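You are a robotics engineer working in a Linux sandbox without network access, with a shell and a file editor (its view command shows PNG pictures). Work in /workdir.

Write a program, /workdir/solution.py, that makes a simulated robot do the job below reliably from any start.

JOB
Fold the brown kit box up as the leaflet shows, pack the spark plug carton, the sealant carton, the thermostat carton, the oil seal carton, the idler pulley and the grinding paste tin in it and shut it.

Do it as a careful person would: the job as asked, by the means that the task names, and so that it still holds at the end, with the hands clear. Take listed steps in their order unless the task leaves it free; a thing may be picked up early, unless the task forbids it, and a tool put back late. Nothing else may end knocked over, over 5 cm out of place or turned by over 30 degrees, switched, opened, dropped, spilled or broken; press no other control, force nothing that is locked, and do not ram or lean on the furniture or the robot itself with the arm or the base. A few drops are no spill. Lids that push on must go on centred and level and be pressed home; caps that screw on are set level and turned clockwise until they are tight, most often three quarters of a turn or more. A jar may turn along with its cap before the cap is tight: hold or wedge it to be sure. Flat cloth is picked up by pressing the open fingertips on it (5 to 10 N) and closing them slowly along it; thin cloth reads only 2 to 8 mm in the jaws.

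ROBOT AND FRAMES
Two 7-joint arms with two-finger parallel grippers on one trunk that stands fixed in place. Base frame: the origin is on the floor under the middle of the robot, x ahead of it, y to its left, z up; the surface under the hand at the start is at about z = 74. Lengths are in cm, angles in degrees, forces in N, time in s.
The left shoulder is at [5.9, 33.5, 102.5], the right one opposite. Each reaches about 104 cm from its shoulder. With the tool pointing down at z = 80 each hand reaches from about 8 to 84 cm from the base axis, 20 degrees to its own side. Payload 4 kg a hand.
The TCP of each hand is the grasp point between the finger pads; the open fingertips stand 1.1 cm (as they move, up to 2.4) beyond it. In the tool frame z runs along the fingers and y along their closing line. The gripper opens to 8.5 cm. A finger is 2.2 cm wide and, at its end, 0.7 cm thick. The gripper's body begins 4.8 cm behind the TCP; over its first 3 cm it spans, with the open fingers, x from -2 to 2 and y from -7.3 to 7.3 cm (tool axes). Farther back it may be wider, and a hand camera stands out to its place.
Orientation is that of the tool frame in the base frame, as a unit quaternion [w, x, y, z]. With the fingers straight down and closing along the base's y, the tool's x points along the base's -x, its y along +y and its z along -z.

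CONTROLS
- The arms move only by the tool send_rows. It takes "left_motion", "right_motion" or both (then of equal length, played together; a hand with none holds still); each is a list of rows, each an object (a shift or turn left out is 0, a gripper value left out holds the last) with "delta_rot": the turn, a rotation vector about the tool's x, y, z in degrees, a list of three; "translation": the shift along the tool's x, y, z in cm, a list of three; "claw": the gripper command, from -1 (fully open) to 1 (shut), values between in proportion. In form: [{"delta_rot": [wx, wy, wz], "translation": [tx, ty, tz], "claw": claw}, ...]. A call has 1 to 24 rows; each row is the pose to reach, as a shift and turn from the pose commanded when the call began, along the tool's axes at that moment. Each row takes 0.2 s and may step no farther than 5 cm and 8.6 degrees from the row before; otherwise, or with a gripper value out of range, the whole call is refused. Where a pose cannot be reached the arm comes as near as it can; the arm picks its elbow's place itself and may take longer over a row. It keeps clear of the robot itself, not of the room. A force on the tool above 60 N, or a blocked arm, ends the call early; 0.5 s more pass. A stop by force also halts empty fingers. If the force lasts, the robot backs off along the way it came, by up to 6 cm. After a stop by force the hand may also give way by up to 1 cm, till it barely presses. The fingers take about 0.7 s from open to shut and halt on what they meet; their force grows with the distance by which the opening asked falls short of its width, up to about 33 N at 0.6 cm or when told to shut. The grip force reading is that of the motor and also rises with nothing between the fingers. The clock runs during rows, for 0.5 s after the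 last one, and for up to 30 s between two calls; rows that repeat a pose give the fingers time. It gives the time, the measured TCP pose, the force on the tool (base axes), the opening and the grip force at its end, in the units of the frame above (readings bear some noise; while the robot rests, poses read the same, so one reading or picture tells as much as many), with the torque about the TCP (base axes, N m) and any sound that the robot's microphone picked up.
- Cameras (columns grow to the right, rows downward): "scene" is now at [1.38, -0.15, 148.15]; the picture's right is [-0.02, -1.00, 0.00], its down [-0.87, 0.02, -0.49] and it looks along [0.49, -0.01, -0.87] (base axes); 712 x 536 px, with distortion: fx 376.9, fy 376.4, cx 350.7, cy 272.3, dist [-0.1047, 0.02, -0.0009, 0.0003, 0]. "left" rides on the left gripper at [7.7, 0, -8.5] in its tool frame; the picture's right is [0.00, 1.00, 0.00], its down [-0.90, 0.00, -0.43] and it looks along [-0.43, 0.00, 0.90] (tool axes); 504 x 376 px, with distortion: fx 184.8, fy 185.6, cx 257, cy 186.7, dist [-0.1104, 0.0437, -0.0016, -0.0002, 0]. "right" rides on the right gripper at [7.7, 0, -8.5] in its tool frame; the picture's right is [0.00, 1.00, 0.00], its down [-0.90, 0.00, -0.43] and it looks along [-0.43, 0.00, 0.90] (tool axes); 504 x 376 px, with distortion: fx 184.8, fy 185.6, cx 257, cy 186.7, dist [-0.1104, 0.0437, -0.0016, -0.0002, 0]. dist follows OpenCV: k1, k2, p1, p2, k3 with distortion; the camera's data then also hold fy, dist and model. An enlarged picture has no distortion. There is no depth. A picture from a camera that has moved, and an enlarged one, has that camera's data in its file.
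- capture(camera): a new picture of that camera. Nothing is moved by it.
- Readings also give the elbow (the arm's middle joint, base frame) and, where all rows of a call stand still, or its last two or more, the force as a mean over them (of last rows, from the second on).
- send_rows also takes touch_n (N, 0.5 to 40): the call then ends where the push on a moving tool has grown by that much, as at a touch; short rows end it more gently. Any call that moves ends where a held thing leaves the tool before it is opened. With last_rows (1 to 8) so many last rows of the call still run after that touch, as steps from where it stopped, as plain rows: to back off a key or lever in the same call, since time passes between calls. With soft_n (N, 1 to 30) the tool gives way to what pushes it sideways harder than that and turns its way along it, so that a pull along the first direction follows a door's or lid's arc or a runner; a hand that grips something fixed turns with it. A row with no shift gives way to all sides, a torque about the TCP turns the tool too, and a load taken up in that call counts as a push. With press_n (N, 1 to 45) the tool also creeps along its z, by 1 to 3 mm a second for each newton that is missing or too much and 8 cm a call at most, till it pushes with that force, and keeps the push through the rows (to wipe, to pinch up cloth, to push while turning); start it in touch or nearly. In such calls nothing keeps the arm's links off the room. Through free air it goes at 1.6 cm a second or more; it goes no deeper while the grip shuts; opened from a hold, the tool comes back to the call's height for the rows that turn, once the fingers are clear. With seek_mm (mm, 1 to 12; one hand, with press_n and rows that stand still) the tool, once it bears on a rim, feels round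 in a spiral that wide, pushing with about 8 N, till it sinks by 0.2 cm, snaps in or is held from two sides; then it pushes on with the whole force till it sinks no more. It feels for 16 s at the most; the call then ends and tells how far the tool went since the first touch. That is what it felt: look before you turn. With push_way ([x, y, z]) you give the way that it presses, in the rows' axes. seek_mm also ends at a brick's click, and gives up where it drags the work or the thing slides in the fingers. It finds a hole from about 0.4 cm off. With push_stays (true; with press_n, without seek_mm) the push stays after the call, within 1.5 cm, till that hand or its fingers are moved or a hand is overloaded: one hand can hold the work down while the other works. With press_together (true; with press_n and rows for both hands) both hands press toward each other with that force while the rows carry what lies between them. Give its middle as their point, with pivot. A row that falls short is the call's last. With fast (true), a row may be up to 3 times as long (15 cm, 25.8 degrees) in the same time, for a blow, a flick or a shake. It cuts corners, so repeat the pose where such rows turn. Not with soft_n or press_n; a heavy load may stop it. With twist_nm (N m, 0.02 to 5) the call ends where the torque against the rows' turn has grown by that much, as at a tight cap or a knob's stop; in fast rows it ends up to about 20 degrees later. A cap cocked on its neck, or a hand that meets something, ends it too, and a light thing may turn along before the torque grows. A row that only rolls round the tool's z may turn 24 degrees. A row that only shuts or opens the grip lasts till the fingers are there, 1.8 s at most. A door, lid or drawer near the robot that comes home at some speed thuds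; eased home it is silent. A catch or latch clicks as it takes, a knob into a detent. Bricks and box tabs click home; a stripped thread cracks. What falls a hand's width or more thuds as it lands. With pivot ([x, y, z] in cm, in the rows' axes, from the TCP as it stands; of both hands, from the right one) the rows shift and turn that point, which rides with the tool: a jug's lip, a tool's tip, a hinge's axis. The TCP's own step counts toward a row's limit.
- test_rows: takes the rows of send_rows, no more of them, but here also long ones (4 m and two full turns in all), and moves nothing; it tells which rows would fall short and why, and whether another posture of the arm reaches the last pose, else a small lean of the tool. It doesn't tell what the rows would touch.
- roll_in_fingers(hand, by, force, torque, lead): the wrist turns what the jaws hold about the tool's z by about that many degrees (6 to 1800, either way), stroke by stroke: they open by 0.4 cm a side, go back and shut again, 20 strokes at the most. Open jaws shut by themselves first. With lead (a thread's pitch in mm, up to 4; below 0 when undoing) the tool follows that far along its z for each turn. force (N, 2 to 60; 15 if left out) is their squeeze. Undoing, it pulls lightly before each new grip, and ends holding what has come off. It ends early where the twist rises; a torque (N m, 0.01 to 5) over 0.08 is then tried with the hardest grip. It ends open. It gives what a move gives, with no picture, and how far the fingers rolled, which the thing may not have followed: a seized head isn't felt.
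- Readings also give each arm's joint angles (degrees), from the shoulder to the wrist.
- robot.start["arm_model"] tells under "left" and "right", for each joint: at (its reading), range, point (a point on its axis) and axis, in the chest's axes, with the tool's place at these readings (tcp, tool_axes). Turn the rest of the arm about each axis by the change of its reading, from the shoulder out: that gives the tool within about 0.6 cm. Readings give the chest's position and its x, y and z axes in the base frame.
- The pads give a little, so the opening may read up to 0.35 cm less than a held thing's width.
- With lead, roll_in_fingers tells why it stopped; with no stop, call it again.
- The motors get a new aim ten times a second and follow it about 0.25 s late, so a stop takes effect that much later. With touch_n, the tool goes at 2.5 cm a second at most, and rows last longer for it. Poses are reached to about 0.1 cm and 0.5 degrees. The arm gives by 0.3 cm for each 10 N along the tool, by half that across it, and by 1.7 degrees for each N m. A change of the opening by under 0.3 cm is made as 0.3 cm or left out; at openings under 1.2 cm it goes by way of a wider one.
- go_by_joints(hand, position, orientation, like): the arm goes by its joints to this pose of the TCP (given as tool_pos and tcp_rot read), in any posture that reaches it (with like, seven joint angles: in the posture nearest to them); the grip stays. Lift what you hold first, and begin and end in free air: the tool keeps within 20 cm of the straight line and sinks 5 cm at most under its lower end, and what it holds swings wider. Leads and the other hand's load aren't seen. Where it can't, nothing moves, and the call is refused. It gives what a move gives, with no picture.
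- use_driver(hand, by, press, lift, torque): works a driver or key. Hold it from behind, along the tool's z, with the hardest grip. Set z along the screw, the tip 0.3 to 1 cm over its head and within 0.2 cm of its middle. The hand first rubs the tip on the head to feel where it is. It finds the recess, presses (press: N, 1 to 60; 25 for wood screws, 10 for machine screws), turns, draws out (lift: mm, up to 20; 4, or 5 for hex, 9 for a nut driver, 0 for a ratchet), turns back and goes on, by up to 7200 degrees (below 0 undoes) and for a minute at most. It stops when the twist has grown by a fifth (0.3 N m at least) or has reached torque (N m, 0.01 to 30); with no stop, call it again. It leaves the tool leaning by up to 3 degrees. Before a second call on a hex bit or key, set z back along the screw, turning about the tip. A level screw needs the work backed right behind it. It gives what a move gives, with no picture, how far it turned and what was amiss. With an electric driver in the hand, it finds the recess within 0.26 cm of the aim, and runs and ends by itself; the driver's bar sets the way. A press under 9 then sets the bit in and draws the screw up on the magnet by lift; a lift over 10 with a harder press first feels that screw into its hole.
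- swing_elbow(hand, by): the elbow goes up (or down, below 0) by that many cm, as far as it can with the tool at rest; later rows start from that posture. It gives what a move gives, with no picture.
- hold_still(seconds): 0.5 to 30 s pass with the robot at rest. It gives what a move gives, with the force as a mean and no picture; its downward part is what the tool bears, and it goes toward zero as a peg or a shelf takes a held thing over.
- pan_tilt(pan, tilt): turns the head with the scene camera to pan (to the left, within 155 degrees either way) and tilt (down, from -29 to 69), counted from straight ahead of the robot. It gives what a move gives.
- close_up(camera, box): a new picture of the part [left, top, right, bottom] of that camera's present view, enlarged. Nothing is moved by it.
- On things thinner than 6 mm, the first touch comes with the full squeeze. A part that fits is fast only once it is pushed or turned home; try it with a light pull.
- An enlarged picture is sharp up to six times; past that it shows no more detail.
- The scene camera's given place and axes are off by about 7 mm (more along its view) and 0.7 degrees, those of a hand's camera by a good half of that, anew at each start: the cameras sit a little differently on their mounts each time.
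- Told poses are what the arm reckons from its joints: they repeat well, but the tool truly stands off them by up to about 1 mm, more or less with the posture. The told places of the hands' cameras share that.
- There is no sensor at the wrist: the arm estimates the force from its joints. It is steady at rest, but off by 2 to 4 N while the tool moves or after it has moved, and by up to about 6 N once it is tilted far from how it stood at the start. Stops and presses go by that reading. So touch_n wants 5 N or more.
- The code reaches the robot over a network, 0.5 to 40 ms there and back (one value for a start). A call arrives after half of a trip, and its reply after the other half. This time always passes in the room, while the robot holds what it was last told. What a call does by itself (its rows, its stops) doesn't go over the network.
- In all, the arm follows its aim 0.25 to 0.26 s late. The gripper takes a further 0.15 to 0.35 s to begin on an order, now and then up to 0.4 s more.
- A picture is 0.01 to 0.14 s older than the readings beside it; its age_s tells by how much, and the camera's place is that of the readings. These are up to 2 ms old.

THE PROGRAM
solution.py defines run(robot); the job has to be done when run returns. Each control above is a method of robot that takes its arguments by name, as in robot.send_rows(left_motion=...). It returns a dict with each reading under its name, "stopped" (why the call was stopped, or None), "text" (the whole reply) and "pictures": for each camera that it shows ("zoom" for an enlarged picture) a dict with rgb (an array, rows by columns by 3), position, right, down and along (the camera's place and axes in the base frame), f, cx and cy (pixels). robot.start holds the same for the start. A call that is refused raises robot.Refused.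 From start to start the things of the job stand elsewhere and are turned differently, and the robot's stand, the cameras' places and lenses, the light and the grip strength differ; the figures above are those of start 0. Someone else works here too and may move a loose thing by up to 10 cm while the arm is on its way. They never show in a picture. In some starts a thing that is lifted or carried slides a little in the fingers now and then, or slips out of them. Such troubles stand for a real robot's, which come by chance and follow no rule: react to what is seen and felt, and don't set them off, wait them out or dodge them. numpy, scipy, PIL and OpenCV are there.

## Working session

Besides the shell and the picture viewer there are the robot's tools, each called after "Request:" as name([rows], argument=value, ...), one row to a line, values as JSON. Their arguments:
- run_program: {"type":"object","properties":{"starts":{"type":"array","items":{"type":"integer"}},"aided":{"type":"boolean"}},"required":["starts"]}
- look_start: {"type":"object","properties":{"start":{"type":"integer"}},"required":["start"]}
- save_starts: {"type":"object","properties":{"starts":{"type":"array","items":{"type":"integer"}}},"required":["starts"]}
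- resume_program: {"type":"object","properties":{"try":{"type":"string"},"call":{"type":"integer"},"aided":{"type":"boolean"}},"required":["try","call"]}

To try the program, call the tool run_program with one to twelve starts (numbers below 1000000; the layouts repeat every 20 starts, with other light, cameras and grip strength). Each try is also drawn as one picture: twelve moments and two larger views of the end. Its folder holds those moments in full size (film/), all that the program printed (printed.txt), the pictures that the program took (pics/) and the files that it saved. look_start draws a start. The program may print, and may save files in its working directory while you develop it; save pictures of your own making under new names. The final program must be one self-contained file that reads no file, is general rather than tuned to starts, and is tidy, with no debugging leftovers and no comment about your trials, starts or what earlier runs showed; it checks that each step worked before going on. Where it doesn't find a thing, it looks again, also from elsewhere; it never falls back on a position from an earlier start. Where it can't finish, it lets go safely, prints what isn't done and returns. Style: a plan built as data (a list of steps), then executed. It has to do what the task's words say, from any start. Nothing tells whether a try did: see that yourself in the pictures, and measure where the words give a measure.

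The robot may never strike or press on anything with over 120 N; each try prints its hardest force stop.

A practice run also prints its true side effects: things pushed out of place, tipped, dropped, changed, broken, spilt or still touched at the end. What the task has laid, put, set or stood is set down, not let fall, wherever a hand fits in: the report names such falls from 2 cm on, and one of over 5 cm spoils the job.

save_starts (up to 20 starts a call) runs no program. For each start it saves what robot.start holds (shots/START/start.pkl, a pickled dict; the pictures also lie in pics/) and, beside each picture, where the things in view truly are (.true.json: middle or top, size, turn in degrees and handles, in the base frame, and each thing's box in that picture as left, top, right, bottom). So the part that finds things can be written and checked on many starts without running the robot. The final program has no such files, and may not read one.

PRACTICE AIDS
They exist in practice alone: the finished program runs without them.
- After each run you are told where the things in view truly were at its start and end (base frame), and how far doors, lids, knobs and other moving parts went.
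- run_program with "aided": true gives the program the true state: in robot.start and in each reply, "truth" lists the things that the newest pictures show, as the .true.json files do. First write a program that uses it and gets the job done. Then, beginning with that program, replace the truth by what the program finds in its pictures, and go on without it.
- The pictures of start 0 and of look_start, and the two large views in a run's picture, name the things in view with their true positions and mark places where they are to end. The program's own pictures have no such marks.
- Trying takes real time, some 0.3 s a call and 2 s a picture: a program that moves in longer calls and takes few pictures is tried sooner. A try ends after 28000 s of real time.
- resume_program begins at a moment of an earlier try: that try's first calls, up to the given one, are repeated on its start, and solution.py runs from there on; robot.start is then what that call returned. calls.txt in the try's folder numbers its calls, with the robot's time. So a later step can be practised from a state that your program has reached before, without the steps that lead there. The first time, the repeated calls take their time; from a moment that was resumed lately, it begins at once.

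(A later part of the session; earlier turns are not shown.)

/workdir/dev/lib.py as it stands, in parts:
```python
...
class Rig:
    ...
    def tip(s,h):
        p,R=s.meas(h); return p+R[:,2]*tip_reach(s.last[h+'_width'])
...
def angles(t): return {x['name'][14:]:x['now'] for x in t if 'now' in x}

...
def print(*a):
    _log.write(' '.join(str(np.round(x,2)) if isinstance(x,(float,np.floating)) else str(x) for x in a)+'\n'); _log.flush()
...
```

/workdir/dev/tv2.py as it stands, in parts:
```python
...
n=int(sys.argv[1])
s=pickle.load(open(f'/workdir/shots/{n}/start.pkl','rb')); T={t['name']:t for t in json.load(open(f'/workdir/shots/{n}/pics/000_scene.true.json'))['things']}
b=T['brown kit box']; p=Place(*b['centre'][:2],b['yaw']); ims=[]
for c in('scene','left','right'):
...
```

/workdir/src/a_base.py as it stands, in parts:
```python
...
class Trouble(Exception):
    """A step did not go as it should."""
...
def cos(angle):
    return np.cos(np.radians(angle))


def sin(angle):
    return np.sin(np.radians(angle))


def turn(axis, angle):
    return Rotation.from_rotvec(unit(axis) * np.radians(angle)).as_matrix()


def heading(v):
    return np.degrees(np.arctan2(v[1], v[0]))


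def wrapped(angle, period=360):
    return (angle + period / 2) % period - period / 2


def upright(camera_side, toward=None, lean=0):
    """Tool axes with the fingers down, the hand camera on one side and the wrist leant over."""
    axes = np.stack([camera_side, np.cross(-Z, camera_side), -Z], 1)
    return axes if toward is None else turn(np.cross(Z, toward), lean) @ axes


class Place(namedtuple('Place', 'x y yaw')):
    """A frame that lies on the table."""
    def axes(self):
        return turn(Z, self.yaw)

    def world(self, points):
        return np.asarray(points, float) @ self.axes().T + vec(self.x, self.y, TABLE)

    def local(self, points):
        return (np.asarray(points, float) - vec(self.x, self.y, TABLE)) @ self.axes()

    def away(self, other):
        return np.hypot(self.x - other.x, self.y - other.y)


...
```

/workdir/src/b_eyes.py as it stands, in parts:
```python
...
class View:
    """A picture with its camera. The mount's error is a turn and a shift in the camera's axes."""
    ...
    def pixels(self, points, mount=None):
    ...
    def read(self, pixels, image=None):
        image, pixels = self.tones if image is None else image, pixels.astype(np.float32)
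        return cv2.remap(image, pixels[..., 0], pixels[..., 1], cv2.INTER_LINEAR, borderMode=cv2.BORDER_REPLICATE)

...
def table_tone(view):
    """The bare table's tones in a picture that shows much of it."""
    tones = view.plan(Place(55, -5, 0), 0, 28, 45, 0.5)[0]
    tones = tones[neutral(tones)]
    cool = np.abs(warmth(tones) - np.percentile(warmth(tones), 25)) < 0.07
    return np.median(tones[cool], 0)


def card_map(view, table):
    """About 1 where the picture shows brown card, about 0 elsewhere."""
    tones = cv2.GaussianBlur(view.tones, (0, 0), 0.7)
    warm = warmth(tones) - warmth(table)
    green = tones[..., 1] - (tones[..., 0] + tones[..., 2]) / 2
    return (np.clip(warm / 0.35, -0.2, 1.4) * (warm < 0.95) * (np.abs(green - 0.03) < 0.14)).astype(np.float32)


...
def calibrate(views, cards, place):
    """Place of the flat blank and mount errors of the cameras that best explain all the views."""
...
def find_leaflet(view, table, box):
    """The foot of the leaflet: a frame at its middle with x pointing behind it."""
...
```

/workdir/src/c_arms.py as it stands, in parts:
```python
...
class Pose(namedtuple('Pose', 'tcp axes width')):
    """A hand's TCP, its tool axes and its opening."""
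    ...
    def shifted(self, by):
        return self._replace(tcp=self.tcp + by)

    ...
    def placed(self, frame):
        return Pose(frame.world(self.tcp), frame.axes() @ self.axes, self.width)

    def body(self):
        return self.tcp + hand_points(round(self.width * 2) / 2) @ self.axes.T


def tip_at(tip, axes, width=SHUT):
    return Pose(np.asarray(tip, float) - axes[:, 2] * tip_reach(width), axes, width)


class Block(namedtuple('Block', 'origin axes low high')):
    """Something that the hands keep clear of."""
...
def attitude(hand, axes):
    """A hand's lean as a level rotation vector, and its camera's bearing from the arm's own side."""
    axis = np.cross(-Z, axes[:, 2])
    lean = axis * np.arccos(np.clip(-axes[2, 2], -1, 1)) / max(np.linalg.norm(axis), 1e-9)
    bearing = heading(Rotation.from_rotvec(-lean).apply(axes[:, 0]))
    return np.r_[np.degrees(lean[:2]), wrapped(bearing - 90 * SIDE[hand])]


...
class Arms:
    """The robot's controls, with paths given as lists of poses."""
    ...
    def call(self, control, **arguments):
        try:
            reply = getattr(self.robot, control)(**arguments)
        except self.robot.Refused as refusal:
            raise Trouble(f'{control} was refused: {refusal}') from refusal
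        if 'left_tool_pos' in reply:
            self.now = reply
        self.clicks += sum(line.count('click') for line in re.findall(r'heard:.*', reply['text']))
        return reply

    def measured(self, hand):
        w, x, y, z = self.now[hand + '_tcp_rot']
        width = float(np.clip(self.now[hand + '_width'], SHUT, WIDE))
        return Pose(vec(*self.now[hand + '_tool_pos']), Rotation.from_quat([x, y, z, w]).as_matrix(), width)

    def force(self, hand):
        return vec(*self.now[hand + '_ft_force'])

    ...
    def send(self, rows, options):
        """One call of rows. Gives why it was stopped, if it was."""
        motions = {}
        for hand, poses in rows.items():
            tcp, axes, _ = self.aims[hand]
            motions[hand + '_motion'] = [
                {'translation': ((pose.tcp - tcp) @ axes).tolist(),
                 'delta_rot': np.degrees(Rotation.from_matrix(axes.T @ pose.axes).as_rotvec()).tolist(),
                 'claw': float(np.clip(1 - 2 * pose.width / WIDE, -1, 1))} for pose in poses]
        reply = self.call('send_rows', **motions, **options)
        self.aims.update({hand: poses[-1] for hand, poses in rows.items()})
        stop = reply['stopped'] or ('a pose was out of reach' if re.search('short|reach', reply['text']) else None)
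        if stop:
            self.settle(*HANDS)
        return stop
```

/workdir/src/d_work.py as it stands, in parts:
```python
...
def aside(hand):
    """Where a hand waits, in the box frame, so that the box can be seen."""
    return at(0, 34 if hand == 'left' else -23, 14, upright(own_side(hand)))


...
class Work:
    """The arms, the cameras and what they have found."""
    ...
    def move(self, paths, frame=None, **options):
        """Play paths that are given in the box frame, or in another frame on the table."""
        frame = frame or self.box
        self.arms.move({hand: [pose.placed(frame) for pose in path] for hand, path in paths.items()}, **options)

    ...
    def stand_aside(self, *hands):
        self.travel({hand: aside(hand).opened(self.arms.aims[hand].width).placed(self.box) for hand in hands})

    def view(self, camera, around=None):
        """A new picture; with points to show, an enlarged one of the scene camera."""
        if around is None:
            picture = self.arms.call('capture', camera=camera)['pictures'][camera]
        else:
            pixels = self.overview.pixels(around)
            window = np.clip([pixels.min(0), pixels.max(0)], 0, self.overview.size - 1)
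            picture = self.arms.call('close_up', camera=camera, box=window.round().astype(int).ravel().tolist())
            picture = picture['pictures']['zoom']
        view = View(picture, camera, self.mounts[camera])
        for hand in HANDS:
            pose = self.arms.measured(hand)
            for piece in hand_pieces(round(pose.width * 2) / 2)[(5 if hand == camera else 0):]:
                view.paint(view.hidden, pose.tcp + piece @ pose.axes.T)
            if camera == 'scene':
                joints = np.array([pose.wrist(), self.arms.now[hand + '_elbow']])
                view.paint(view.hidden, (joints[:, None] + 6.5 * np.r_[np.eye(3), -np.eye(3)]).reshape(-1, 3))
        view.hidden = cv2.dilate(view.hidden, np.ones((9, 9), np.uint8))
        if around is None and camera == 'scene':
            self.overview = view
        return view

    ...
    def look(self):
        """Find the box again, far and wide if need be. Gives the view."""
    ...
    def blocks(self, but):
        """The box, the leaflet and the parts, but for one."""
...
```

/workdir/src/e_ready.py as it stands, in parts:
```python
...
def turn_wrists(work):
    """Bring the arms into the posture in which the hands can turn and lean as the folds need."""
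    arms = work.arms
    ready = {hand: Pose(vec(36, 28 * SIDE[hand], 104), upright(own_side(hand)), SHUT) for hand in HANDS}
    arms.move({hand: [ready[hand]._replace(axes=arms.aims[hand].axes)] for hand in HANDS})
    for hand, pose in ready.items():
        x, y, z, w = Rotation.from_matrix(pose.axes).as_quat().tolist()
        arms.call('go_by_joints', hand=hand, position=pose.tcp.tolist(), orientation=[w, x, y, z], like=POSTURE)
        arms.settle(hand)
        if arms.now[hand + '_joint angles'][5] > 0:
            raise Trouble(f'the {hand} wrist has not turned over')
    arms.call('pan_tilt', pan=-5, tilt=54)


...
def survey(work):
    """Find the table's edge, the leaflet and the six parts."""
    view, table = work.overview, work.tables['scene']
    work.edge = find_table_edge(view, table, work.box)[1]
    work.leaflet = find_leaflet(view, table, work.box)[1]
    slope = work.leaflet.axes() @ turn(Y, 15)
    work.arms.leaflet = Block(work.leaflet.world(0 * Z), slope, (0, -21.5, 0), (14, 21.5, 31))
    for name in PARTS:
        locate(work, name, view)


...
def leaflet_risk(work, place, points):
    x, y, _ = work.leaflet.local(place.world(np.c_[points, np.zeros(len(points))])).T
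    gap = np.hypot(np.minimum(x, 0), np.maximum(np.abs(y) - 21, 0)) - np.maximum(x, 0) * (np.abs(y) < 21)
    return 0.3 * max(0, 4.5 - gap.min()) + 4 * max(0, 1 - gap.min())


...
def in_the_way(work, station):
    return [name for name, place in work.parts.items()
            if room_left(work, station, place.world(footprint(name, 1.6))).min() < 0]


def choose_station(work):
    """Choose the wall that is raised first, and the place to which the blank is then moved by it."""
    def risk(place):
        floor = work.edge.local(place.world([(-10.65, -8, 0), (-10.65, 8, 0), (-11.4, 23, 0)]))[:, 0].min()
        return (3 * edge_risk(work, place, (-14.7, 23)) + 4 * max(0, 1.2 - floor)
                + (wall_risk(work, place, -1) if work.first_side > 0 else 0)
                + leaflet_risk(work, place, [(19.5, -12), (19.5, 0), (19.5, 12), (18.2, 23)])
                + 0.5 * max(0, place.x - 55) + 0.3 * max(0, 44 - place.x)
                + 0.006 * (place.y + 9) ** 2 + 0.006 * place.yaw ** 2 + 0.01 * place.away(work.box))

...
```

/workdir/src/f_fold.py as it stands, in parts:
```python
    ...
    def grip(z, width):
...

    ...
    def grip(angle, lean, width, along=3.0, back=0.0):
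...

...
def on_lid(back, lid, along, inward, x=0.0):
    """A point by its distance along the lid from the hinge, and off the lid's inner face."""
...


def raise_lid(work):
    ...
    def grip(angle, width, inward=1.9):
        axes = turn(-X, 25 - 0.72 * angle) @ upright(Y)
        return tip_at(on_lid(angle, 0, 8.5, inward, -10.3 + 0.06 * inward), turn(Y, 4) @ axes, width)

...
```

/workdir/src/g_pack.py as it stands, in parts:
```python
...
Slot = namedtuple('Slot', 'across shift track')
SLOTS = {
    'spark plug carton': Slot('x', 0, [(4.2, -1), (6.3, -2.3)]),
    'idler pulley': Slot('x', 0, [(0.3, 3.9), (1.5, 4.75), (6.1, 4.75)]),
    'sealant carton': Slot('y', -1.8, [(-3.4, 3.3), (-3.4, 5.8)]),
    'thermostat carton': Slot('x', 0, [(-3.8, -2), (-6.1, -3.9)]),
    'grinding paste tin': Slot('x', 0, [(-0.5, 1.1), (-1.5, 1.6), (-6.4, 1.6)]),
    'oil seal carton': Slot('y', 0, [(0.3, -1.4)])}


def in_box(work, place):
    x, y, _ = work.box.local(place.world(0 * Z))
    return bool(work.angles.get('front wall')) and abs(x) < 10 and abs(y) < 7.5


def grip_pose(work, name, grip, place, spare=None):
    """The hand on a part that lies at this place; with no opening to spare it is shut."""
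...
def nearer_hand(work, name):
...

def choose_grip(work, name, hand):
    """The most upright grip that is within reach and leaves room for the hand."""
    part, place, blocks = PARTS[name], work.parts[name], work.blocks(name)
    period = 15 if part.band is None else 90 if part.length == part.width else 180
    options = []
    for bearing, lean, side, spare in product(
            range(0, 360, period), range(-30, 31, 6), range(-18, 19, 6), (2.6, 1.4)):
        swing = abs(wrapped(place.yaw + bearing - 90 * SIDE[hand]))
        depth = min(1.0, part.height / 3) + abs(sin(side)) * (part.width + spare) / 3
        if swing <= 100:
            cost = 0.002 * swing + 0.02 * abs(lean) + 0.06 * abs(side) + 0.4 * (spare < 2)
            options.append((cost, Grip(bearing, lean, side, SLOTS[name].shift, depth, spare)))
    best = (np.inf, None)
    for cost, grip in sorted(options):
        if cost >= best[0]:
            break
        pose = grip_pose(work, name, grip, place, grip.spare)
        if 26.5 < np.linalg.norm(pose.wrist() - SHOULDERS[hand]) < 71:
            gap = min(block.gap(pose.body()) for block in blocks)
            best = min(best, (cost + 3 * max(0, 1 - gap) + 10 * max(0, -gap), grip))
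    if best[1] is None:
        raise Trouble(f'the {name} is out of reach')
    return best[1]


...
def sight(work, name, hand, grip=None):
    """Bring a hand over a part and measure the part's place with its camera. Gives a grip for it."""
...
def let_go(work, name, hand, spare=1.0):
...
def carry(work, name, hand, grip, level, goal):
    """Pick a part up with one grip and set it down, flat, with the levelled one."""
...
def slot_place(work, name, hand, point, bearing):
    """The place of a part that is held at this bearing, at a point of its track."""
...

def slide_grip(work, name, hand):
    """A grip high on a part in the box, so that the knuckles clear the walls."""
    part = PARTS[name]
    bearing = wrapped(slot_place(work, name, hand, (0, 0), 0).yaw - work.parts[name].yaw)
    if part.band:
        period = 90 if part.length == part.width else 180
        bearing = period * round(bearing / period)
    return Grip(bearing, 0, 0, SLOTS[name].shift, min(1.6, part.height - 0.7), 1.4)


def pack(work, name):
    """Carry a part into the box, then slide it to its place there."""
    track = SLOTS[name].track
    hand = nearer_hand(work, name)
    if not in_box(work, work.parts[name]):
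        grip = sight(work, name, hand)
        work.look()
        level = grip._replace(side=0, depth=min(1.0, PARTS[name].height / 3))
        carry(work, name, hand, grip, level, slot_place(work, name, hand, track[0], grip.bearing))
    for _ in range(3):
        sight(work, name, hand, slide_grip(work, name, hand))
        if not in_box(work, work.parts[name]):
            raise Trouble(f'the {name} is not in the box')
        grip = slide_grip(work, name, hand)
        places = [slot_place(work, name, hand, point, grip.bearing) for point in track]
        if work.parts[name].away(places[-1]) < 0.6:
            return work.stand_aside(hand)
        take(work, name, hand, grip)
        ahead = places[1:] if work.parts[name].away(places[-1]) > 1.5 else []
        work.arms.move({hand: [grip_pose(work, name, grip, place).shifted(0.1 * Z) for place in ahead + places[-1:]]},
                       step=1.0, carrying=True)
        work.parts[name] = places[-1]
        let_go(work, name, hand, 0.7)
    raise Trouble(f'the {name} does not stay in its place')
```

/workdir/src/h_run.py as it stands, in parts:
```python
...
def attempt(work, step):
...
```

```bash
cd /workdir; python3 - <<'E'
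s=open('src/f_fold.py').read()
s=s.replace("""        axes = turn(-X, 25 - 0.72 * angle) @ upright(Y)
        return tip_at(on_lid(angle, 0, 8.5, inward, -10.3 + 0.06 * inward), turn(Y, 4) @ axes, width)""","""        axes = turn(vec(0, cos(angle), sin(angle)), 4) @ turn(-X, 25 - 0.72 * angle) @ upright(Y)
        return tip_at(on_lid(angle, 0, 8.5, inward, -10.3 + 0.06 * inward), axes, width)""")
open('src/f_fold.py','w').write(s)
E
cat > dev/dry.py <<'E'
# dry run on a robot that only follows its rows
import sys,json,pickle,glob,time,os
exec(''.join(open(f).read() for f in sorted(glob.glob('/workdir/src/*.py'))))
np.set_printoptions(precision=1,suppress=True,linewidth=200)
VERB='-v' in sys.argv
class Fake:
    class Refused(Exception): pass
    def __init__(s,n):
        s.start=pickle.load(open(f'/workdir/shots/{n}/start.pkl','rb')); s.s=dict(s.start); s.s['text']='heard: click, click'; s.inside=0
        for h in HANDS: s.s[h+'_ft_force']=[0,0,20]; s.s[h+'_joint angles']=[0,0,0,0,0,-1,0]
    def go_by_joints(s,hand,position,orientation,like): s.s[hand+'_tool_pos']=position; s.s[hand+'_tcp_rot']=orientation; s.s['clock']+=11; return dict(s.s)
    def pan_tilt(s,**k): return dict(s.s)
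    def send_rows(s,**k):
        for h in HANDS:
            if h+'_motion' in k:
                rows=k[h+'_motion']; assert 1<=len(rows)<=24
                pt,pr=np.zeros(3),Rotation.identity()
                for r in rows:
                    t=np.array(r['translation']);q=Rotation.from_rotvec(np.radians(r['delta_rot']))
                    assert np.linalg.norm(t-pt)<=5 and np.degrees((pr.inv()*q).magnitude())<=8.6,(t,pt,np.degrees((pr.inv()*q).magnitude())); pt,pr=t,q
                w=(1-r['claw'])*4.25; s.s[h+'_width']=max(w,s.inside)
                q=s.s[h+'_tcp_rot']; R=Rotation.from_quat([*q[1:],q[0]])
                s.s[h+'_tool_pos']=(np.array(s.s[h+'_tool_pos'])+R.apply(pt)).tolist(); x=(R*pr).as_quat(); s.s[h+'_tcp_rot']=[x[3],*x[:3]]
        s.s['clock']+=0.5+0.2*len(rows); return dict(s.s)
stat={}
_ka=Arms.keep_apart
def ka(self,rows):
    for a,b in zip(*(rows.get(h) or repeat(self.aims[h]) for h in HANDS)):
        if np.linalg.norm(a.tcp-b.tcp)<40: stat['gap']=min(stat.get('gap',9),cKDTree(a.body()).query(b.body(),distance_upper_bound=9)[0].min())
    for h in rows:
        for p in rows[h]:
            stat['swing']=max(stat.get('swing',0),abs(attitude(h,p.axes)[2]))
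Arms.keep_apart=ka
_e=Arms.eased
def eased(self,h,p):
    q=_e(self,h,p); a=np.degrees(Rotation.from_matrix(q.axes@p.axes.T).as_rotvec())[1]
    if abs(a)>abs(stat.get('lean',0)) and p.tip()[2]<80: stat['lean']=a
    return q
Arms.eased=eased
Work.look=lambda s:None
Work.hinge=lambda s,v,n:s.angles[n]
Work.view=lambda s,*a:None
spot_part=lambda *a:True
_take=take
def take(work,name,hand,grip):
    work.arms.robot.inside=PARTS[name].width
    if not in_box(work,work.parts[name]):
        pose=grip_pose(work,name,grip,work.parts[name],grip.spare); stat['grip']=f"{hand[0]} {grip.lean}/{grip.side}/{grip.spare} gap {min(b.gap(pose.body()) for b in work.blocks(name)):.1f}"
    _take(work,name,hand,grip)
for n in [int(a) for a in sys.argv[1:] if a.isdigit()] or range(20):
    r=Fake(n); w=Work(r); T={}
    for c in('left','right','scene'): T.update({t['name']:t for t in json.load(open(f'/workdir/shots/{n}/pics/000_{c}.true.json'))['things']})
    b=T['brown kit box']; w.box=Place(*b['centre'][:2],b['yaw']); t0=time.time()
    vs=[View(r.start['pictures'][c],c,np.zeros(6)) for c in('scene','left','right')]; tabs=[table_tone(x) for x in vs]
    calibrate(vs,[card_map(x,t) for x,t in zip(vs,tabs)],w.box); w.overview=vs[0]; w.tables['scene']=tabs[0]
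    locate=lambda *a:None; survey(w)
    w.parts={k:Place(*T[k]['centre'][:2],T[k]['yaw']) for k in PARTS if k in T}
    turn_wrists(w); w.arms.move({h:[aside(h).placed(w.box)] for h in HANDS}); t0=time.time(); choose_station(w)
    print(n,'box',vec(*w.box),'edge',round(w.edge.x,1),'leaf',vec(*w.leaflet),'->',vec(*w.station),'first',w.first_side,[k[:5] for k in in_the_way(w,w.station)],'missing',[k[:5] for k in PARTS if k not in T],f'{time.time()-t0:.1f}s')
    out=[]
    for st in PLAN[4:]:
        if st.skill is pack and st.arguments[0] not in T: continue
        stat.clear(); r.inside=0.3; c=r.s['clock']; before=dict(w.parts)
        try: st.skill(w,*st.arguments)
        except Trouble as e: stat['TROUBLE']=str(e); w.carried.clear()
        if st.skill is clear_the_way and before!=w.parts: stat['moved']=[f'{k[:3]} {vec(*before[k][:2])}>{vec(*w.parts[k][:2])}' for k in before if before[k]!=w.parts[k]]
        show={k:(round(float(v),1) if not isinstance(v,(str,list)) else v) for k,v in stat.items() if VERB or k in('TROUBLE','moved') or (k=='gap' and v<1.3) or (k=='lean' and abs(v)>5) or (k=='swing' and v>101) or (k=='grip' and (' 0/0/2.6' not in v or float(v.split()[-1])<1))}
        if show: print('    ',st.name,f"{r.s['clock']-c:.0f}s",show)
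    if VERB: print('   total',r.s['clock'])
E
python3 dev/dry.py 8 -v
```

```text
8 box [ 57.3  -7.8 -12. ] edge 37.1 leaf [ 87.   -4.1 -16.5] -> [55. -8. -3.] first -1 [] missing [] 0.4s
     raise the first side wall 20s {'gap': 1.6, 'swing': 12.0}
     move the blank 10s {'gap': 9.0, 'swing': 12.0}
     raise the second side wall 20s {'gap': 1.6, 'swing': 12.0, 'lean': -1.0}
     fold the far front ear in 13s {'gap': 9.0, 'swing': 3.0}
     fold the near front ear in 13s {'gap': 9.0, 'swing': 3.0}
     fold the far back ear in 13s {'gap': 9.0, 'swing': 3.0}
     fold the near back ear in 13s {'gap': 9.0, 'swing': 3.0}
     roll the front wall over the ears 40s {'gap': 1.4, 'swing': 87.0}
     fold the near wing 21s {'gap': 1.7, 'swing': 3.0}
     fold the far wing 21s {'gap': 1.7, 'swing': 3.0}
     fold the flap 22s {'gap': 4.6, 'swing': 87.0}
     raise the lid 27s {'gap': 5.5, 'swing': 87.0}
     pack the spark plug carton 23s {'swing': 10.0, 'grip': 'l 0/0/2.6 gap 4.1', 'gap': 9.0}
     pack the idler pulley 22s {'swing': 3.0, 'grip': 'r 0/0/2.6 gap 10.2', 'gap': 9.0}
     pack the sealant carton 27s {'swing': 87.0, 'grip': 'l -30/0/2.6 gap 11.2', 'gap': 9.0}
     pack the thermostat carton 20s {'swing': 28.0, 'grip': 'r 0/0/2.6 gap 5.7', 'gap': 9.0}
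     pack the grinding paste tin 23s {'swing': 3.0, 'grip': 'l 0/0/2.6 gap 15.3', 'gap': 9.0}
     pack the oil seal carton 15s {'swing': 93.0, 'grip': 'r 0/0/2.6 gap 21.1', 'gap': 9.0}
     shut the lid 27s {'swing': 87.0, 'gap': 2.7}
   total 414.20000000000084
```

```bash
cd /workdir; time python3 dev/dry.py 2>&1 | cut -c1-200
```

```text
0 box [ 44.8  -8.1 -21. ] edge 22.0 leaf [ 66.8   1.3 -12. ] -> [44. -9.  0.] first -1 [] missing [] 0.4s
     raise the second side wall 20s {'lean': -12.0}
     fold the far front ear in 2s {'lean': -21.0, 'TROUBLE': 'the right hand cannot get to [ 61.4 -18.3  76. ]'}
     fold the near front ear in 14s {'lean': 10.0}
1 box [43.4 -9.  34. ] edge 26.6 leaf [ 75.7 -13.8  12. ] -> [ 44.5 -10.    0. ] first -1 ['spark', 'seala'] missing [] 4.6s
     clear the way 33s {'moved': ['spa [35.4 26.9]>[35. 31.]', 'sea [59.8 19.9]>[62. 24.]']}
     fold the near front ear in 14s {'lean': 9.0}
2 box [ 43.5 -12.9   6. ] edge 21.9 leaf [63.6  3.9  3. ] -> [ 42. -16.   3.] first -1 [] missing [] 0.6s
     fold the near front ear in 14s {'lean': 10.0}
3 box [ 55.3 -21.7  28. ] edge 36.9 leaf [ 78.6 -14.8   9. ] -> [ 49.5 -10.    0. ] first -1 ['spark'] missing [] 0.6s
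     clear the way 17s {'moved': ['spa [51.  21.3]>[71. 19.]']}
4 box [ 52.6 -18.4 -24. ] edge 32.8 leaf [ 79.9 -14.7 -15. ] -> [ 51.5 -10.    0. ] first -1 ['therm', 'grind'] missing [] 3.5s
     clear the way 24s {'moved': ['the [ 37.  -36.9]>[ 37. -39.]', 'gri [41.6  8.5]>[38. 22.]']}
5 box [ 50.  -20.9 -12. ] edge 32.4 leaf [ 79.9 -19.9  -7.5] -> [ 53. -17.   6.] first 1 [] missing [] 2.1s
     pack the spark plug carton 23s {'lean': -9.0}
6 box [ 56.6 -18.3   8. ] edge 42.0 leaf [ 82.3 -15.8   3. ] -> [ 55. -15.   0.] first 1 [] missing [] 0.5s
     pack the spark plug carton 25s {'grip': 'l -12/0/2.6 gap 3.8', 'lean': -10.0}
     pack the idler pulley 25s {'grip': 'r 18/0/2.6 gap 6.0'}
7 box [55.9  3.7 34. ] edge 37.3 leaf [77.5  3.1  7.5] -> [52.5 -2.   6. ] first -1 [] missing [] 0.5s
     pack the oil seal carton 17s {'grip': 'r -6/0/2.6 gap 2.7'}
8 box [ 57.3  -7.8 -12. ] edge 37.1 leaf [ 87.   -4.1 -16.5] -> [55. -8. -3.] first -1 [] missing [] 0.4s
     pack the sealant carton 27s {'grip': 'l -30/0/2.6 gap 11.2'}
9 box [ 58.5 -17.3  14. ] edge 31.9 leaf [ 79.1 -14.5 -10.5] -> [ 53. -11.   0.] first -1 ['spark'] missing [] 2.8s
     clear the way 15s {'moved': ['spa [50.8 20.8]>[40. 27.]']}
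10 box [44.5 -7.   7. ] edge 21.9 leaf [64.1  0.8 -1.5] -> [42.5 -9.   0. ] first -1 [] missing [] 0.4s
     raise the second side wall 20s {'lean': -7.0}
     fold the near front ear in 14s {'lean': 13.0}
11 box [ 55.6 -14.3  16. ] edge 32.6 leaf [ 77. -20.   6.] -> [ 51.5 -14.    0. ] first -1 [] missing [] 0.6s
12 box [46.7 -7.9 18. ] edge 26.7 leaf [65.2  6.   3. ] -> [ 44. -10.  -3.] first -1 ['idler'] missing [] 0.8s
     clear the way 14s {'grip': 'r 6/0/2.6 gap 7.9', 'moved': ['idl [ 27.6 -22.5]>[ 33. -44.]']}
     fold the near front ear in 14s {'lean': 12.0}
     fold the far back ear in 14s {'lean': -9.0}
     fold the far wing 21s {'lean': -9.0}
13 box [ 54.2  -9.8 -16. ] edge 27.3 leaf [ 75.8 -15.8  -1.5] -> [ 51.5 -11.    0. ] first -1 ['oil s'] missing [] 3.1s
     clear the way 13s {'moved': ['oil [ 46.7 -33. ]>[ 45. -36.]']}
14 box [51.3 -8.8  0. ] edge 37.1 leaf [85.4 -9.9 -3. ] -> [50. -7.  0.] first -1 ['spark'] missing [] 0.9s
     clear the way 13s {'moved': ['spa [46.2 29.4]>[63. 31.]']}
     pack the sealant carton 26s {'grip': 'l -12/-6/2.6 gap 4.7'}
15 box [54.8 -5.9  4. ] edge 42.1 leaf [83.3 -8.5 -3. ] -> [55. -8.  0.] first -1 [] missing [] 0.4s
     pack the spark plug carton 24s {'grip': 'l 6/-12/2.6 gap 7.7'}
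     pack the thermostat carton 24s {'grip': 'r -24/0/2.6 gap 1.9'}
     pack the oil seal carton 18s {'grip': 'r -6/0/2.6 gap 12.7'}
16 box [ 64.  -15.6   5. ] edge 37.2 leaf [ 83.7 -14.5  -9. ] -> [ 55. -14.  -3.] first -1 [] missing [] 0.5s
     pack the spark plug carton 23s {'lean': -9.0}
17 box [ 57.2  -3.2 -17. ] edge 42.0 leaf [88.9  2.2  3. ] -> [55. -5.  0.] first 1 ['spark'] missing [] 0.6s
     clear the way 16s {'moved': ['spa [57.5 33.7]>[62. 37.]']}
     pack the idler pulley 24s {'grip': 'r 12/0/2.6 gap 3.8'}
18 box [ 59.2 -15.2   3. ] edge 42.0 leaf [ 88.5 -20.1  -9. ] -> [ 55. -15.   0.] first 1 [] missing [] 0.6s
     pack the spark plug carton 23s {'lean': -10.0}
     pack the idler pulley 25s {'grip': 'r 12/0/2.6 gap 2.8'}
     pack the sealant carton 28s {'grip': 'l 6/0/2.6 gap 6.8'}
19 box [ 54.2 -25.7   7. ] edge 37.0 leaf [ 76.7 -29.4   1.5] -> [ 51. -15.   3.] first 1 ['seala'] missing [] 0.7s
     clear the way 2s {'TROUBLE': 'there is no free spot for the sealant carton'}
real	4m35.641s
user	4m38.348s
sys	0m1.161s
```

```bash
cd /workdir; cat > dev/tv3.py <<'E'
import sys,json,pickle,time
exec(open('/workdir/src/a_base.py').read()+open('/workdir/src/b_eyes.py').read())
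ims=[]
for n in (0,4,8,12,14,15):
    s=pickle.load(open(f'/workdir/shots/{n}/start.pkl','rb')); T={t['name']:t for t in json.load(open(f'/workdir/shots/{n}/pics/000_scene.true.json'))['things']}
    vs=[View(s['pictures'][c],c,np.zeros(6)) for c in('scene','left','right')]; v=vs[0]
    tabs=[table_tone(x) for x in vs]; cards=[card_map(x,t) for x,t in zip(vs,tabs)]; b=T['brown kit box']
    p,m,ag=calibrate(vs,cards,Place(*b['centre'][:2],b['yaw'])); l=find_leaflet(v,tabs[0],p)[1]
    k=2; im=cv2.resize(np.ascontiguousarray(s['pictures']['scene']['rgb'][...,::-1]),None,fx=k,fy=k)
    for lean,col in((15,(0,0,255)),(22,(0,255,0)),(29,(255,0,0))):
        P=l.world([(h*sin(lean),y,h*cos(lean)) for y,h in((-21,0),(-21,29.7),(21,29.7),(21,0))])
        cv2.polylines(im,[((v.pixels(P)+.5)*k).astype(np.int32)],True,col,1)
    c=v.pixels(l.world([[4,0,14]]))[0]*k
    ims.append(cv2.getRectSubPix(im,(520,400),(float(c[0]),float(c[1]))))
cv2.imwrite('/workdir/pics/t.png',np.vstack([np.hstack(ims[:3]),np.hstack(ims[3:])]))
E
python3 dev/tv3.py
```

```text
(no output)
```

View /workdir/pics/t.png

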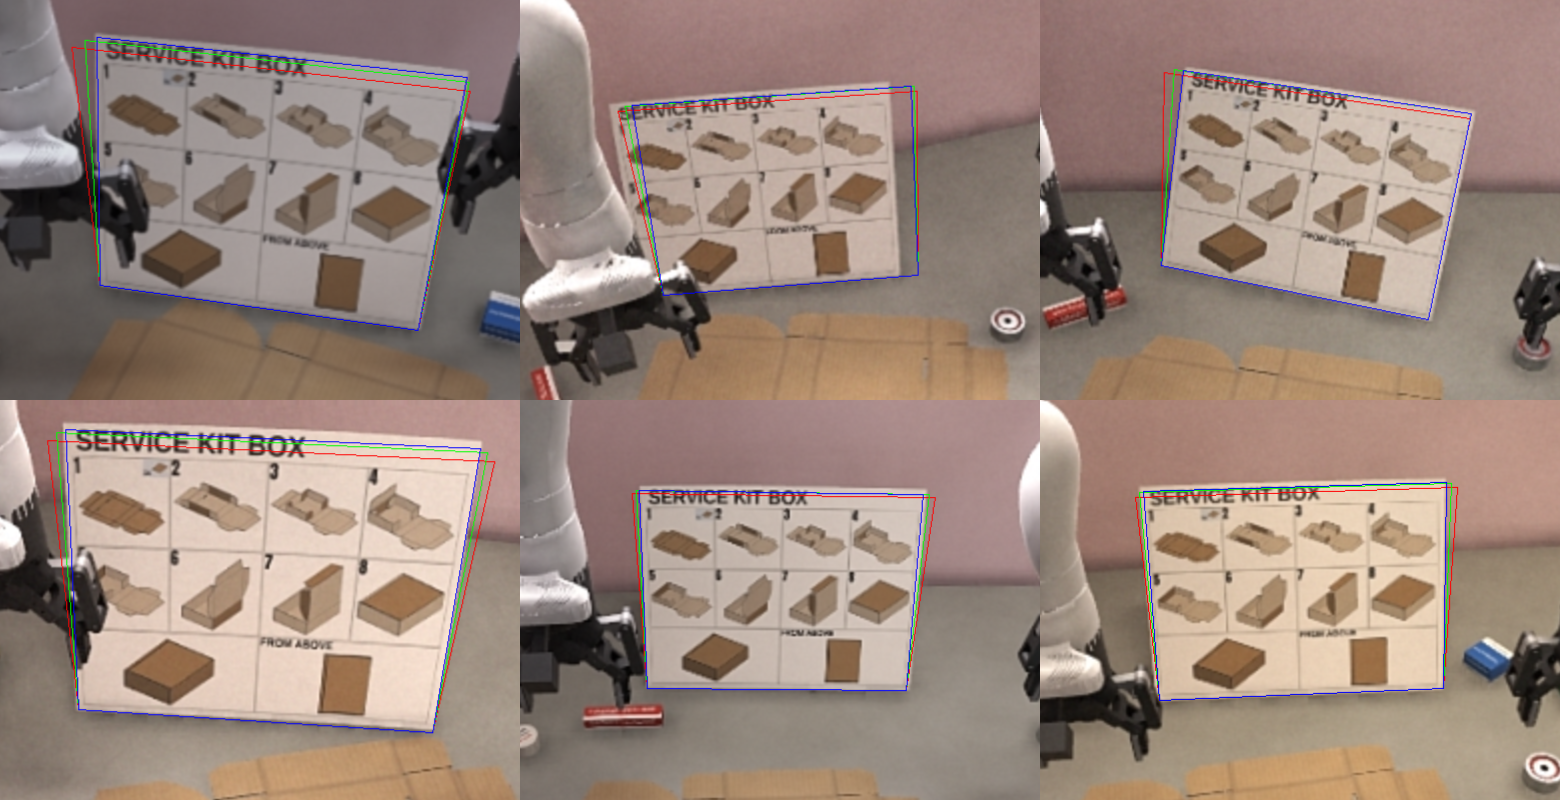

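```bash
cd /workdir; python3 - <<'E'
s=open('src/e_ready.py').read()
s=s.replace("turn(Y, 15)","turn(Y, 27)").replace("(14, 21.5, 31)","(6, 21.5, 31)")
s=s.replace("""+ 0.006 * (place.y + 9) ** 2""","""+ 0.008 * (place.y + 9) ** 2""")
open('src/e_ready.py','w').write(s)
s=open('src/g_pack.py').read()
a=s.index("SLOTS = {"); b=s.index("def in_box")
s=s[:a]+"""SLOTS = {
    'spark plug carton': Slot('x', 0, [(-4.2, -1), (-6.3, -2.3)]),
    'idler pulley': Slot('x', 0, [(-0.3, 3.9), (-1.5, 4.75), (-6.1, 4.75)]),
    'sealant carton': Slot('y', 1.8, [(3.4, 3.3), (3.4, 5.8)]),
    'thermostat carton': Slot('x', 0, [(3.8, -2), (6.1, -3.9)]),
    'grinding paste tin': Slot('x', 0, [(0.5, 1.1), (1.5, 1.6), (6.4, 1.6)]),
    'oil seal carton': Slot('y', 0, [(-0.3, -1.4)])}


"""+s[b:]
s=s.replace("range(-30, 31, 6), range(-18, 19, 6)","range(-18, 25, 6), range(-18, 19, 6)").replace("0.02 * abs(lean) + 0.06","0.03 * abs(lean) + 0.06")
a=s.index("def pack(")
s=s[:a]+'''def pack(work, name):
    """Carry a part into the box, then slide it to its place there with the right hand."""
    track = SLOTS[name].track
    if not in_box(work, work.parts[name]):
        hand = nearer_hand(work, name)
        grip = sight(work, name, hand)
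        work.look()
        level = grip._replace(side=0, depth=min(1.0, PARTS[name].height / 3))
        carry(work, name, hand, grip, level, slot_place(work, name, hand, track[0], grip.bearing))
        work.stand_aside('left')
    for _ in range(3):
        sight(work, name, 'right', slide_grip(work, name))
        if not in_box(work, work.parts[name]):
            raise Trouble(f'the {name} is not in the box')
        grip = slide_grip(work, name)
        places = [slot_place(work, name, 'right', point, grip.bearing) for point in track]
        short = work.parts[name].away(places[-1])
        if short < 0.6:
            return work.stand_aside('right')
        take(work, name, 'right', grip)
        way = [grip_pose(work, name, grip, place).shifted(0.1 * Z) for place in places[1 if short > 1.5 else -1:] or places]
        work.arms.move({'right': way}, step=1.0, carrying=True)
        work.parts[name] = places[-1]
        let_go(work, name, 'right', 0.7)
    raise Trouble(f'the {name} does not stay in its place')
'''
s=s.replace("def slide_grip(work, name, hand):","def slide_grip(work, name):").replace("slot_place(work, name, hand, (0, 0), 0)","slot_place(work, name, 'right', (0, 0), 0)")
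open('src/g_pack.py','w').write(s)
E
python3 - <<'E'
exec(''.join(open(f).read() for f in sorted(__import__('glob').glob('/workdir/src/*.py'))))
a=upright(X); print((turn(a[:,1],20)@a)[:,2], 'tool z for lean +20 with camera +x')
E
cat > dev/wrap.py <<'E'

# ======================= development wrapper
import pickle, builtins, base64, time as _time
np.set_printoptions(precision=2, suppress=True, linewidth=220)
_log=open('log.txt','w'); _st={'n':0,'truth':{},'k':0,'step':''}
def log(*a): _log.write(' '.join(str(np.round(x,2)) if isinstance(x,(float,np.floating)) else str(x) for x in a)+'\n'); _log.flush()
def print(*a): builtins.print(*a); log('!!',*a)
TN={'near wall':'left side','far wall':'right side','near wing':'left lid wing','far wing':'right lid wing','flap':'lid flap'}
def tname(n): return 'brown kit box '+TN.get(n,n.replace('near','left').replace('far','right'))
def tangles(): return {n:_st['truth'][tname(n)]['now'] for n in PANELS if tname(n) in _st['truth']}
def short(): return ' '.join(f"{''.join(w[0] for w in n.split()) if ' ' in n and 'wing' not in n else n.replace('near ','n').replace('far ','f') if 'wing' in n else n}={v:.0f}" if n!='front wall' else f'FW={v:.0f}' for n,v in tangles().items() if abs(v)>1.5 and n in _st['seen'])
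def tbox():
    b=_st['truth'].get('brown kit box')
    if not b: return None
    ys=[]
    for n in('near wall','far wall','front wall','back wall'):
        t=_st['truth'].get(tname(n))
        if t and n in _st['seen']: ys.append(b['yaw']+wrapped(heading(t['axis'])-b['yaw'],90))
    return Place(*b['centre'][:2],float(np.mean(ys+[b['yaw']])))
_call=Arms.call
def _c(self,control,**k):
    r=_call(self,control,**k); _st['n']+=1
    if r.get('truth'):
        _st['truth'].update({t['name']:t for t in r['truth']}); names={t['name'] for t in r['truth']}; _st['seen']={n for n in PANELS if tname(n) in names}; _st['names']=names
    h=re.findall(r'heard:.*',r['text'])
    if control=='send_rows' and (OPT.get('verbose') and any(v in _st['step'] for v in OPT['verbose']) or r['stopped'] or h):
        w=_st['work']; B=w.box or Place(0,0,0)
        log('   ',_st['n'],f"{r['clock']:.0f}s",short() if _st['truth'] else '',*[f"|{x[0]} tip{B.local(self.measured(x).tip()).round(1)} F{(self.force(x)@B.axes()).round()} w{self.measured(x).width:.2f}" for x in HANDS if x+'_motion' in k],*h,(r['stopped'] or '')[:90])
    if control=='send_rows' and re.search('short|reach',r['text']): log('    TEXT',[l for l in r['text'].split('\n') if re.search('short|reach',l)],self.now['left_joint angles'],self.now['right_joint angles'])
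    if control=='send_rows':
        for x in HANDS:
            q=np.abs(r[x+'_joint angles']); m=(vec(175,126,175,145,175,117,175)-q); _st['jm']=min(_st.get('jm',(99,'')),(round(m.min()),f'{x[0]}{m.argmin()+1}'))
            _st['fm']=max(_st.get('fm',0),np.linalg.norm(r[x+'_ft_force']))
    return r
Arms.call=_c
_view=Work.view
def _v(self,camera,around=None):
    v=_view(self,camera,around); _st['k']+=1; v.k=_st['k']
    if OPT.get('save',1):
        pic={k:x for k,x in v.picture.items() if k!='rgb'}
        pickle.dump(dict(pic=pic,png=cv2.imencode('.png',np.asarray(v.picture['rgb']))[1],hidden=cv2.imencode('.png',v.hidden)[1],camera=camera,mount=v.mount,step=_st['step'],box=self.box and tuple(self.box),angles=dict(self.angles),loose=set(self.loose),
          parts={k:tuple(p) for k,p in self.parts.items()},tables=self.tables,tbox=_st['truth'] and tbox() and tuple(tbox()),tangles=tangles(),truth={k:t for k,t in _st['truth'].items() if k in _st.get('names',())},edge=self.edge and tuple(self.edge),leaflet=self.leaflet and tuple(self.leaflet),n=_st['n']),open(f'view{v.k:03}.pkl','wb'))
    return v
Work.view=_v
_fit=fit_box
def fit_box(*a,**k):
    r=_fit(*a,**k); _st['agree']=r[1]; return r
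_look=Work.look
def _l(self):
    before=self.box; v=_look(self); t=_st['truth'] and tbox()
    log('    look',v.k,f"agree {_st['agree']:.2f} moved",vec(*self.box)-before,*(['err',vec(*self.box)-t] if t else []))
    if OPT.get('true_box'): self.box=t
    return v
Work.look=_l
_hinge=Work.hinge
def _h(self,view,name):
    t=tangles().get(name); m=_hinge(self,view,name) if 'hinge_angle' in globals() else None
    log('    hinge',view.k,name,'true',t,'seen',m,'|',short() if t is not None else '')
    return t if OPT.get('true_hinges') else m
Work.hinge=_h
_spot=spot_part
def spot_part(work,view,name,near,span,*a):
    t=_st['truth'].get(name); ok=None
    if not OPT.get('true_parts'): ok=_spot(work,view,name,near,span,*a)
    else:
        if t: work.parts[name]=Place(*t['centre'][:2],t['yaw'])
        ok=bool(t)
    p=work.parts.get(name); B=work.box
    log('    part',view.k,name[:7],ok,f"score {_st.get('score',0):.2f}",*(['at',(B.local(p.world(0*Z))[:2] if in_box(work,p) else vec(p.x,p.y)).round(1)] if p else []),*(['err',vec(p.x-t['centre'][0],p.y-t['centre'][1],wrapped(p.yaw-t['yaw'],90) if PARTS[name].band else 0).round(1),f"z{t['centre'][2]-74:.1f} tilt",t['tilt']] if t and p else []))
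    return ok
_fp=find_part
def find_part(*a,**k):
    r=_fp(*a,**k); _st['score']=r[0]; return r
def _pack_state(w):
    d={k:v for k,v in w.__dict__.items() if k not in('arms','overview','parts','carried')}
    d={k:(('Place',tuple(v)) if isinstance(v,Place) else v) for k,v in d.items()}
    o=w.overview
    return dict(d=d,parts={k:tuple(p) for k,p in w.parts.items()},aims={h:tuple(p) for h,p in w.arms.aims.items()},leaflet=w.arms.leaflet and tuple(w.arms.leaflet),truth=_st['truth'],
       overview=o and (dict(o.picture,rgb=None),cv2.imencode('.jpg',np.asarray(o.picture['rgb']))[1],o.mount))
def run(robot):
    work=Work(robot); _st['work']=work; first=0; _st['seen']=set(PANELS)
    if robot.start.get('truth'): _st['truth'].update({t['name']:t for t in robot.start['truth']})
    if STATE:
        first,n,s=pickle.loads(base64.b64decode(STATE)); _st['n']=n
        for k,v in s['d'].items(): setattr(work,k,Place(*v[1]) if isinstance(v,tuple) and v[:1]==('Place',) else v)
        work.parts={k:Place(*p) for k,p in s['parts'].items()}; work.arms.aims={h:Pose(*p) for h,p in s['aims'].items()}; work.arms.leaflet=s['leaflet'] and Block(*s['leaflet'])
        if s['overview']: work.overview=View(dict(s['overview'][0],rgb=cv2.imdecode(s['overview'][1],1)),'scene',s['overview'][2])
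        if robot.start.get('truth'): _st['truth']={**s['truth'],**_st['truth']}
    for number,step in enumerate(PLAN):
        if number<first or number in OPT.get('skip',()): continue
        if number>OPT.get('last',99): break
        pickle.dump((number,_st['n'],_pack_state(work)),open(f'state{number:02}.pkl','wb')); _st['step']=step.name; _st.pop('jm',0); _st.pop('fm',0)
        log(f"#{number} {step.name} call {_st['n']} t={work.arms.now['clock']:.0f}")
        ok=attempt(work,step)
        if step.skill is find_blank and work.box: log('    mounts',*[v.round(2) for v in work.mounts.values()],*(['err',vec(*work.box)-tbox()] if _st['truth'] else []))
        if step.skill is choose_station: log('    box',vec(*work.box),'edge',vec(*work.edge),'leaflet',vec(*work.leaflet),'station',vec(*work.station),work.first_side)
        if _st.get('jm',(99,))[0]<8 or _st.get('fm',0)>40: log('    joint margin',_st.get('jm'),'force',_st.get('fm'))
        if not ok:
            print('Not done:', step.name); return
    log('END',work.arms.now['clock'],short() if _st['truth'] else '')
    if 'extra' in globals(): extra(work)
E
cat > dev/mk.py <<'E'
# usage: mk.py [final] ['dict(...)' options] [state.pkl] [extra.py]
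import sys,glob,base64,pickle,py_compile
src=''.join(open(f).read() for f in sorted(glob.glob('/workdir/src/*.py')))
if 'final' not in sys.argv:
    opt='{}'; st=None; extra=''
    for a in sys.argv[1:]:
        if a.endswith('.pkl'): b=open(a,'rb').read(); st=base64.b64encode(b).decode(); print('resume at call',pickle.loads(b)[1])
        elif a.endswith('.py'): extra+=open(a).read()
        else: opt=f'dict({a})'
    src+=f'\nOPT={opt}\nSTATE={st!r}\n'+open('/workdir/dev/wrap.py').read()+extra
open('/workdir/solution.py','w').write(src); py_compile.compile('/workdir/solution.py',doraise=True)
E
python3 dev/dry.py 0 2 12 6 2>&1 | cut -c1-200; python3 dev/mk.py "true_hinges=1,true_parts=1,verbose=['front wall','lid','first side']"
```

```text
[ 0.34202014  0.         -0.93969262] tool z for lean +20 with camera +x
0 box [ 44.8  -8.1 -21. ] edge 22.0 leaf [ 66.8   1.3 -12. ] -> [44. -9.  0.] first -1 [] missing [] 0.4s
     fold the far front ear in 17s {'lean': -39.0}
     fold the near front ear in 14s {'lean': 10.0}
2 box [ 43.5 -12.9   6. ] edge 21.9 leaf [63.6  3.9  3. ] -> [ 42. -16.   3.] first -1 [] missing [] 0.6s
     fold the near front ear in 14s {'lean': 10.0}
12 box [46.7 -7.9 18. ] edge 26.7 leaf [65.2  6.   3. ] -> [ 44. -10.  -3.] first -1 ['idler'] missing [] 0.7s
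     clear the way 14s {'grip': 'r 6/0/2.6 gap 7.9', 'moved': ['idl [ 27.6 -22.5]>[ 33. -44.]']}
     fold the near front ear in 14s {'lean': 12.0}
6 box [ 56.6 -18.3   8. ] edge 42.0 leaf [ 82.3 -15.8   3. ] -> [ 55. -15.   0.] first 1 [] missing [] 0.5s
     pack the spark plug carton 27s {'grip': 'l -12/0/2.6 gap 3.8'}
     pack the idler pulley 26s {'grip': 'r 18/0/2.6 gap 6.7'}
```

```bash
cd /workdir; python3 - <<'E'
s=open('src/e_ready.py').read()
s=s.replace("[(19.5, -12), (19.5, 0), (19.5, 12), (18.2, 23)]","[(19.5, y) for y in range(-12, 13, 3)] + [(18.2, 23)]").replace("0.3 * max(0, 4.5 - gap.min()) + 4 * max(0, 1 - gap.min())","0.3 * max(0, 3.5 - gap.min()) + 4 * max(0, 1.3 - gap.min())")
open('src/e_ready.py','w').write(s)
E
python3 dev/dry.py 0 2 10 12 2>&1 | cut -c1-200; python3 dev/mk.py "true_hinges=1,true_parts=1,verbose=['front wall','lid','first side']"
```

```text
0 box [ 44.8  -8.1 -21. ] edge 22.0 leaf [ 66.8   1.3 -12. ] -> [42.5 -7.  -3. ] first -1 [] missing [] 0.4s
     fold the near front ear in 14s {'lean': 15.0}
2 box [ 43.5 -12.9   6. ] edge 21.9 leaf [63.6  3.9  3. ] -> [ 42. -16.   3.] first -1 [] missing [] 0.5s
     fold the near front ear in 14s {'lean': 10.0}
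10 box [44.5 -7.   7. ] edge 21.9 leaf [64.1  0.8 -1.5] -> [42.5 -9.   0. ] first -1 [] missing [] 0.4s
     fold the near front ear in 14s {'lean': 13.0}
12 box [46.7 -7.9 18. ] edge 26.7 leaf [65.2  6.   3. ] -> [ 44. -10.  -3.] first -1 ['idler'] missing [] 0.5s
     clear the way 14s {'grip': 'r 6/0/2.6 gap 7.9', 'moved': ['idl [ 27.6 -22.5]>[ 33. -44.]']}
     fold the near front ear in 14s {'lean': 12.0}
```

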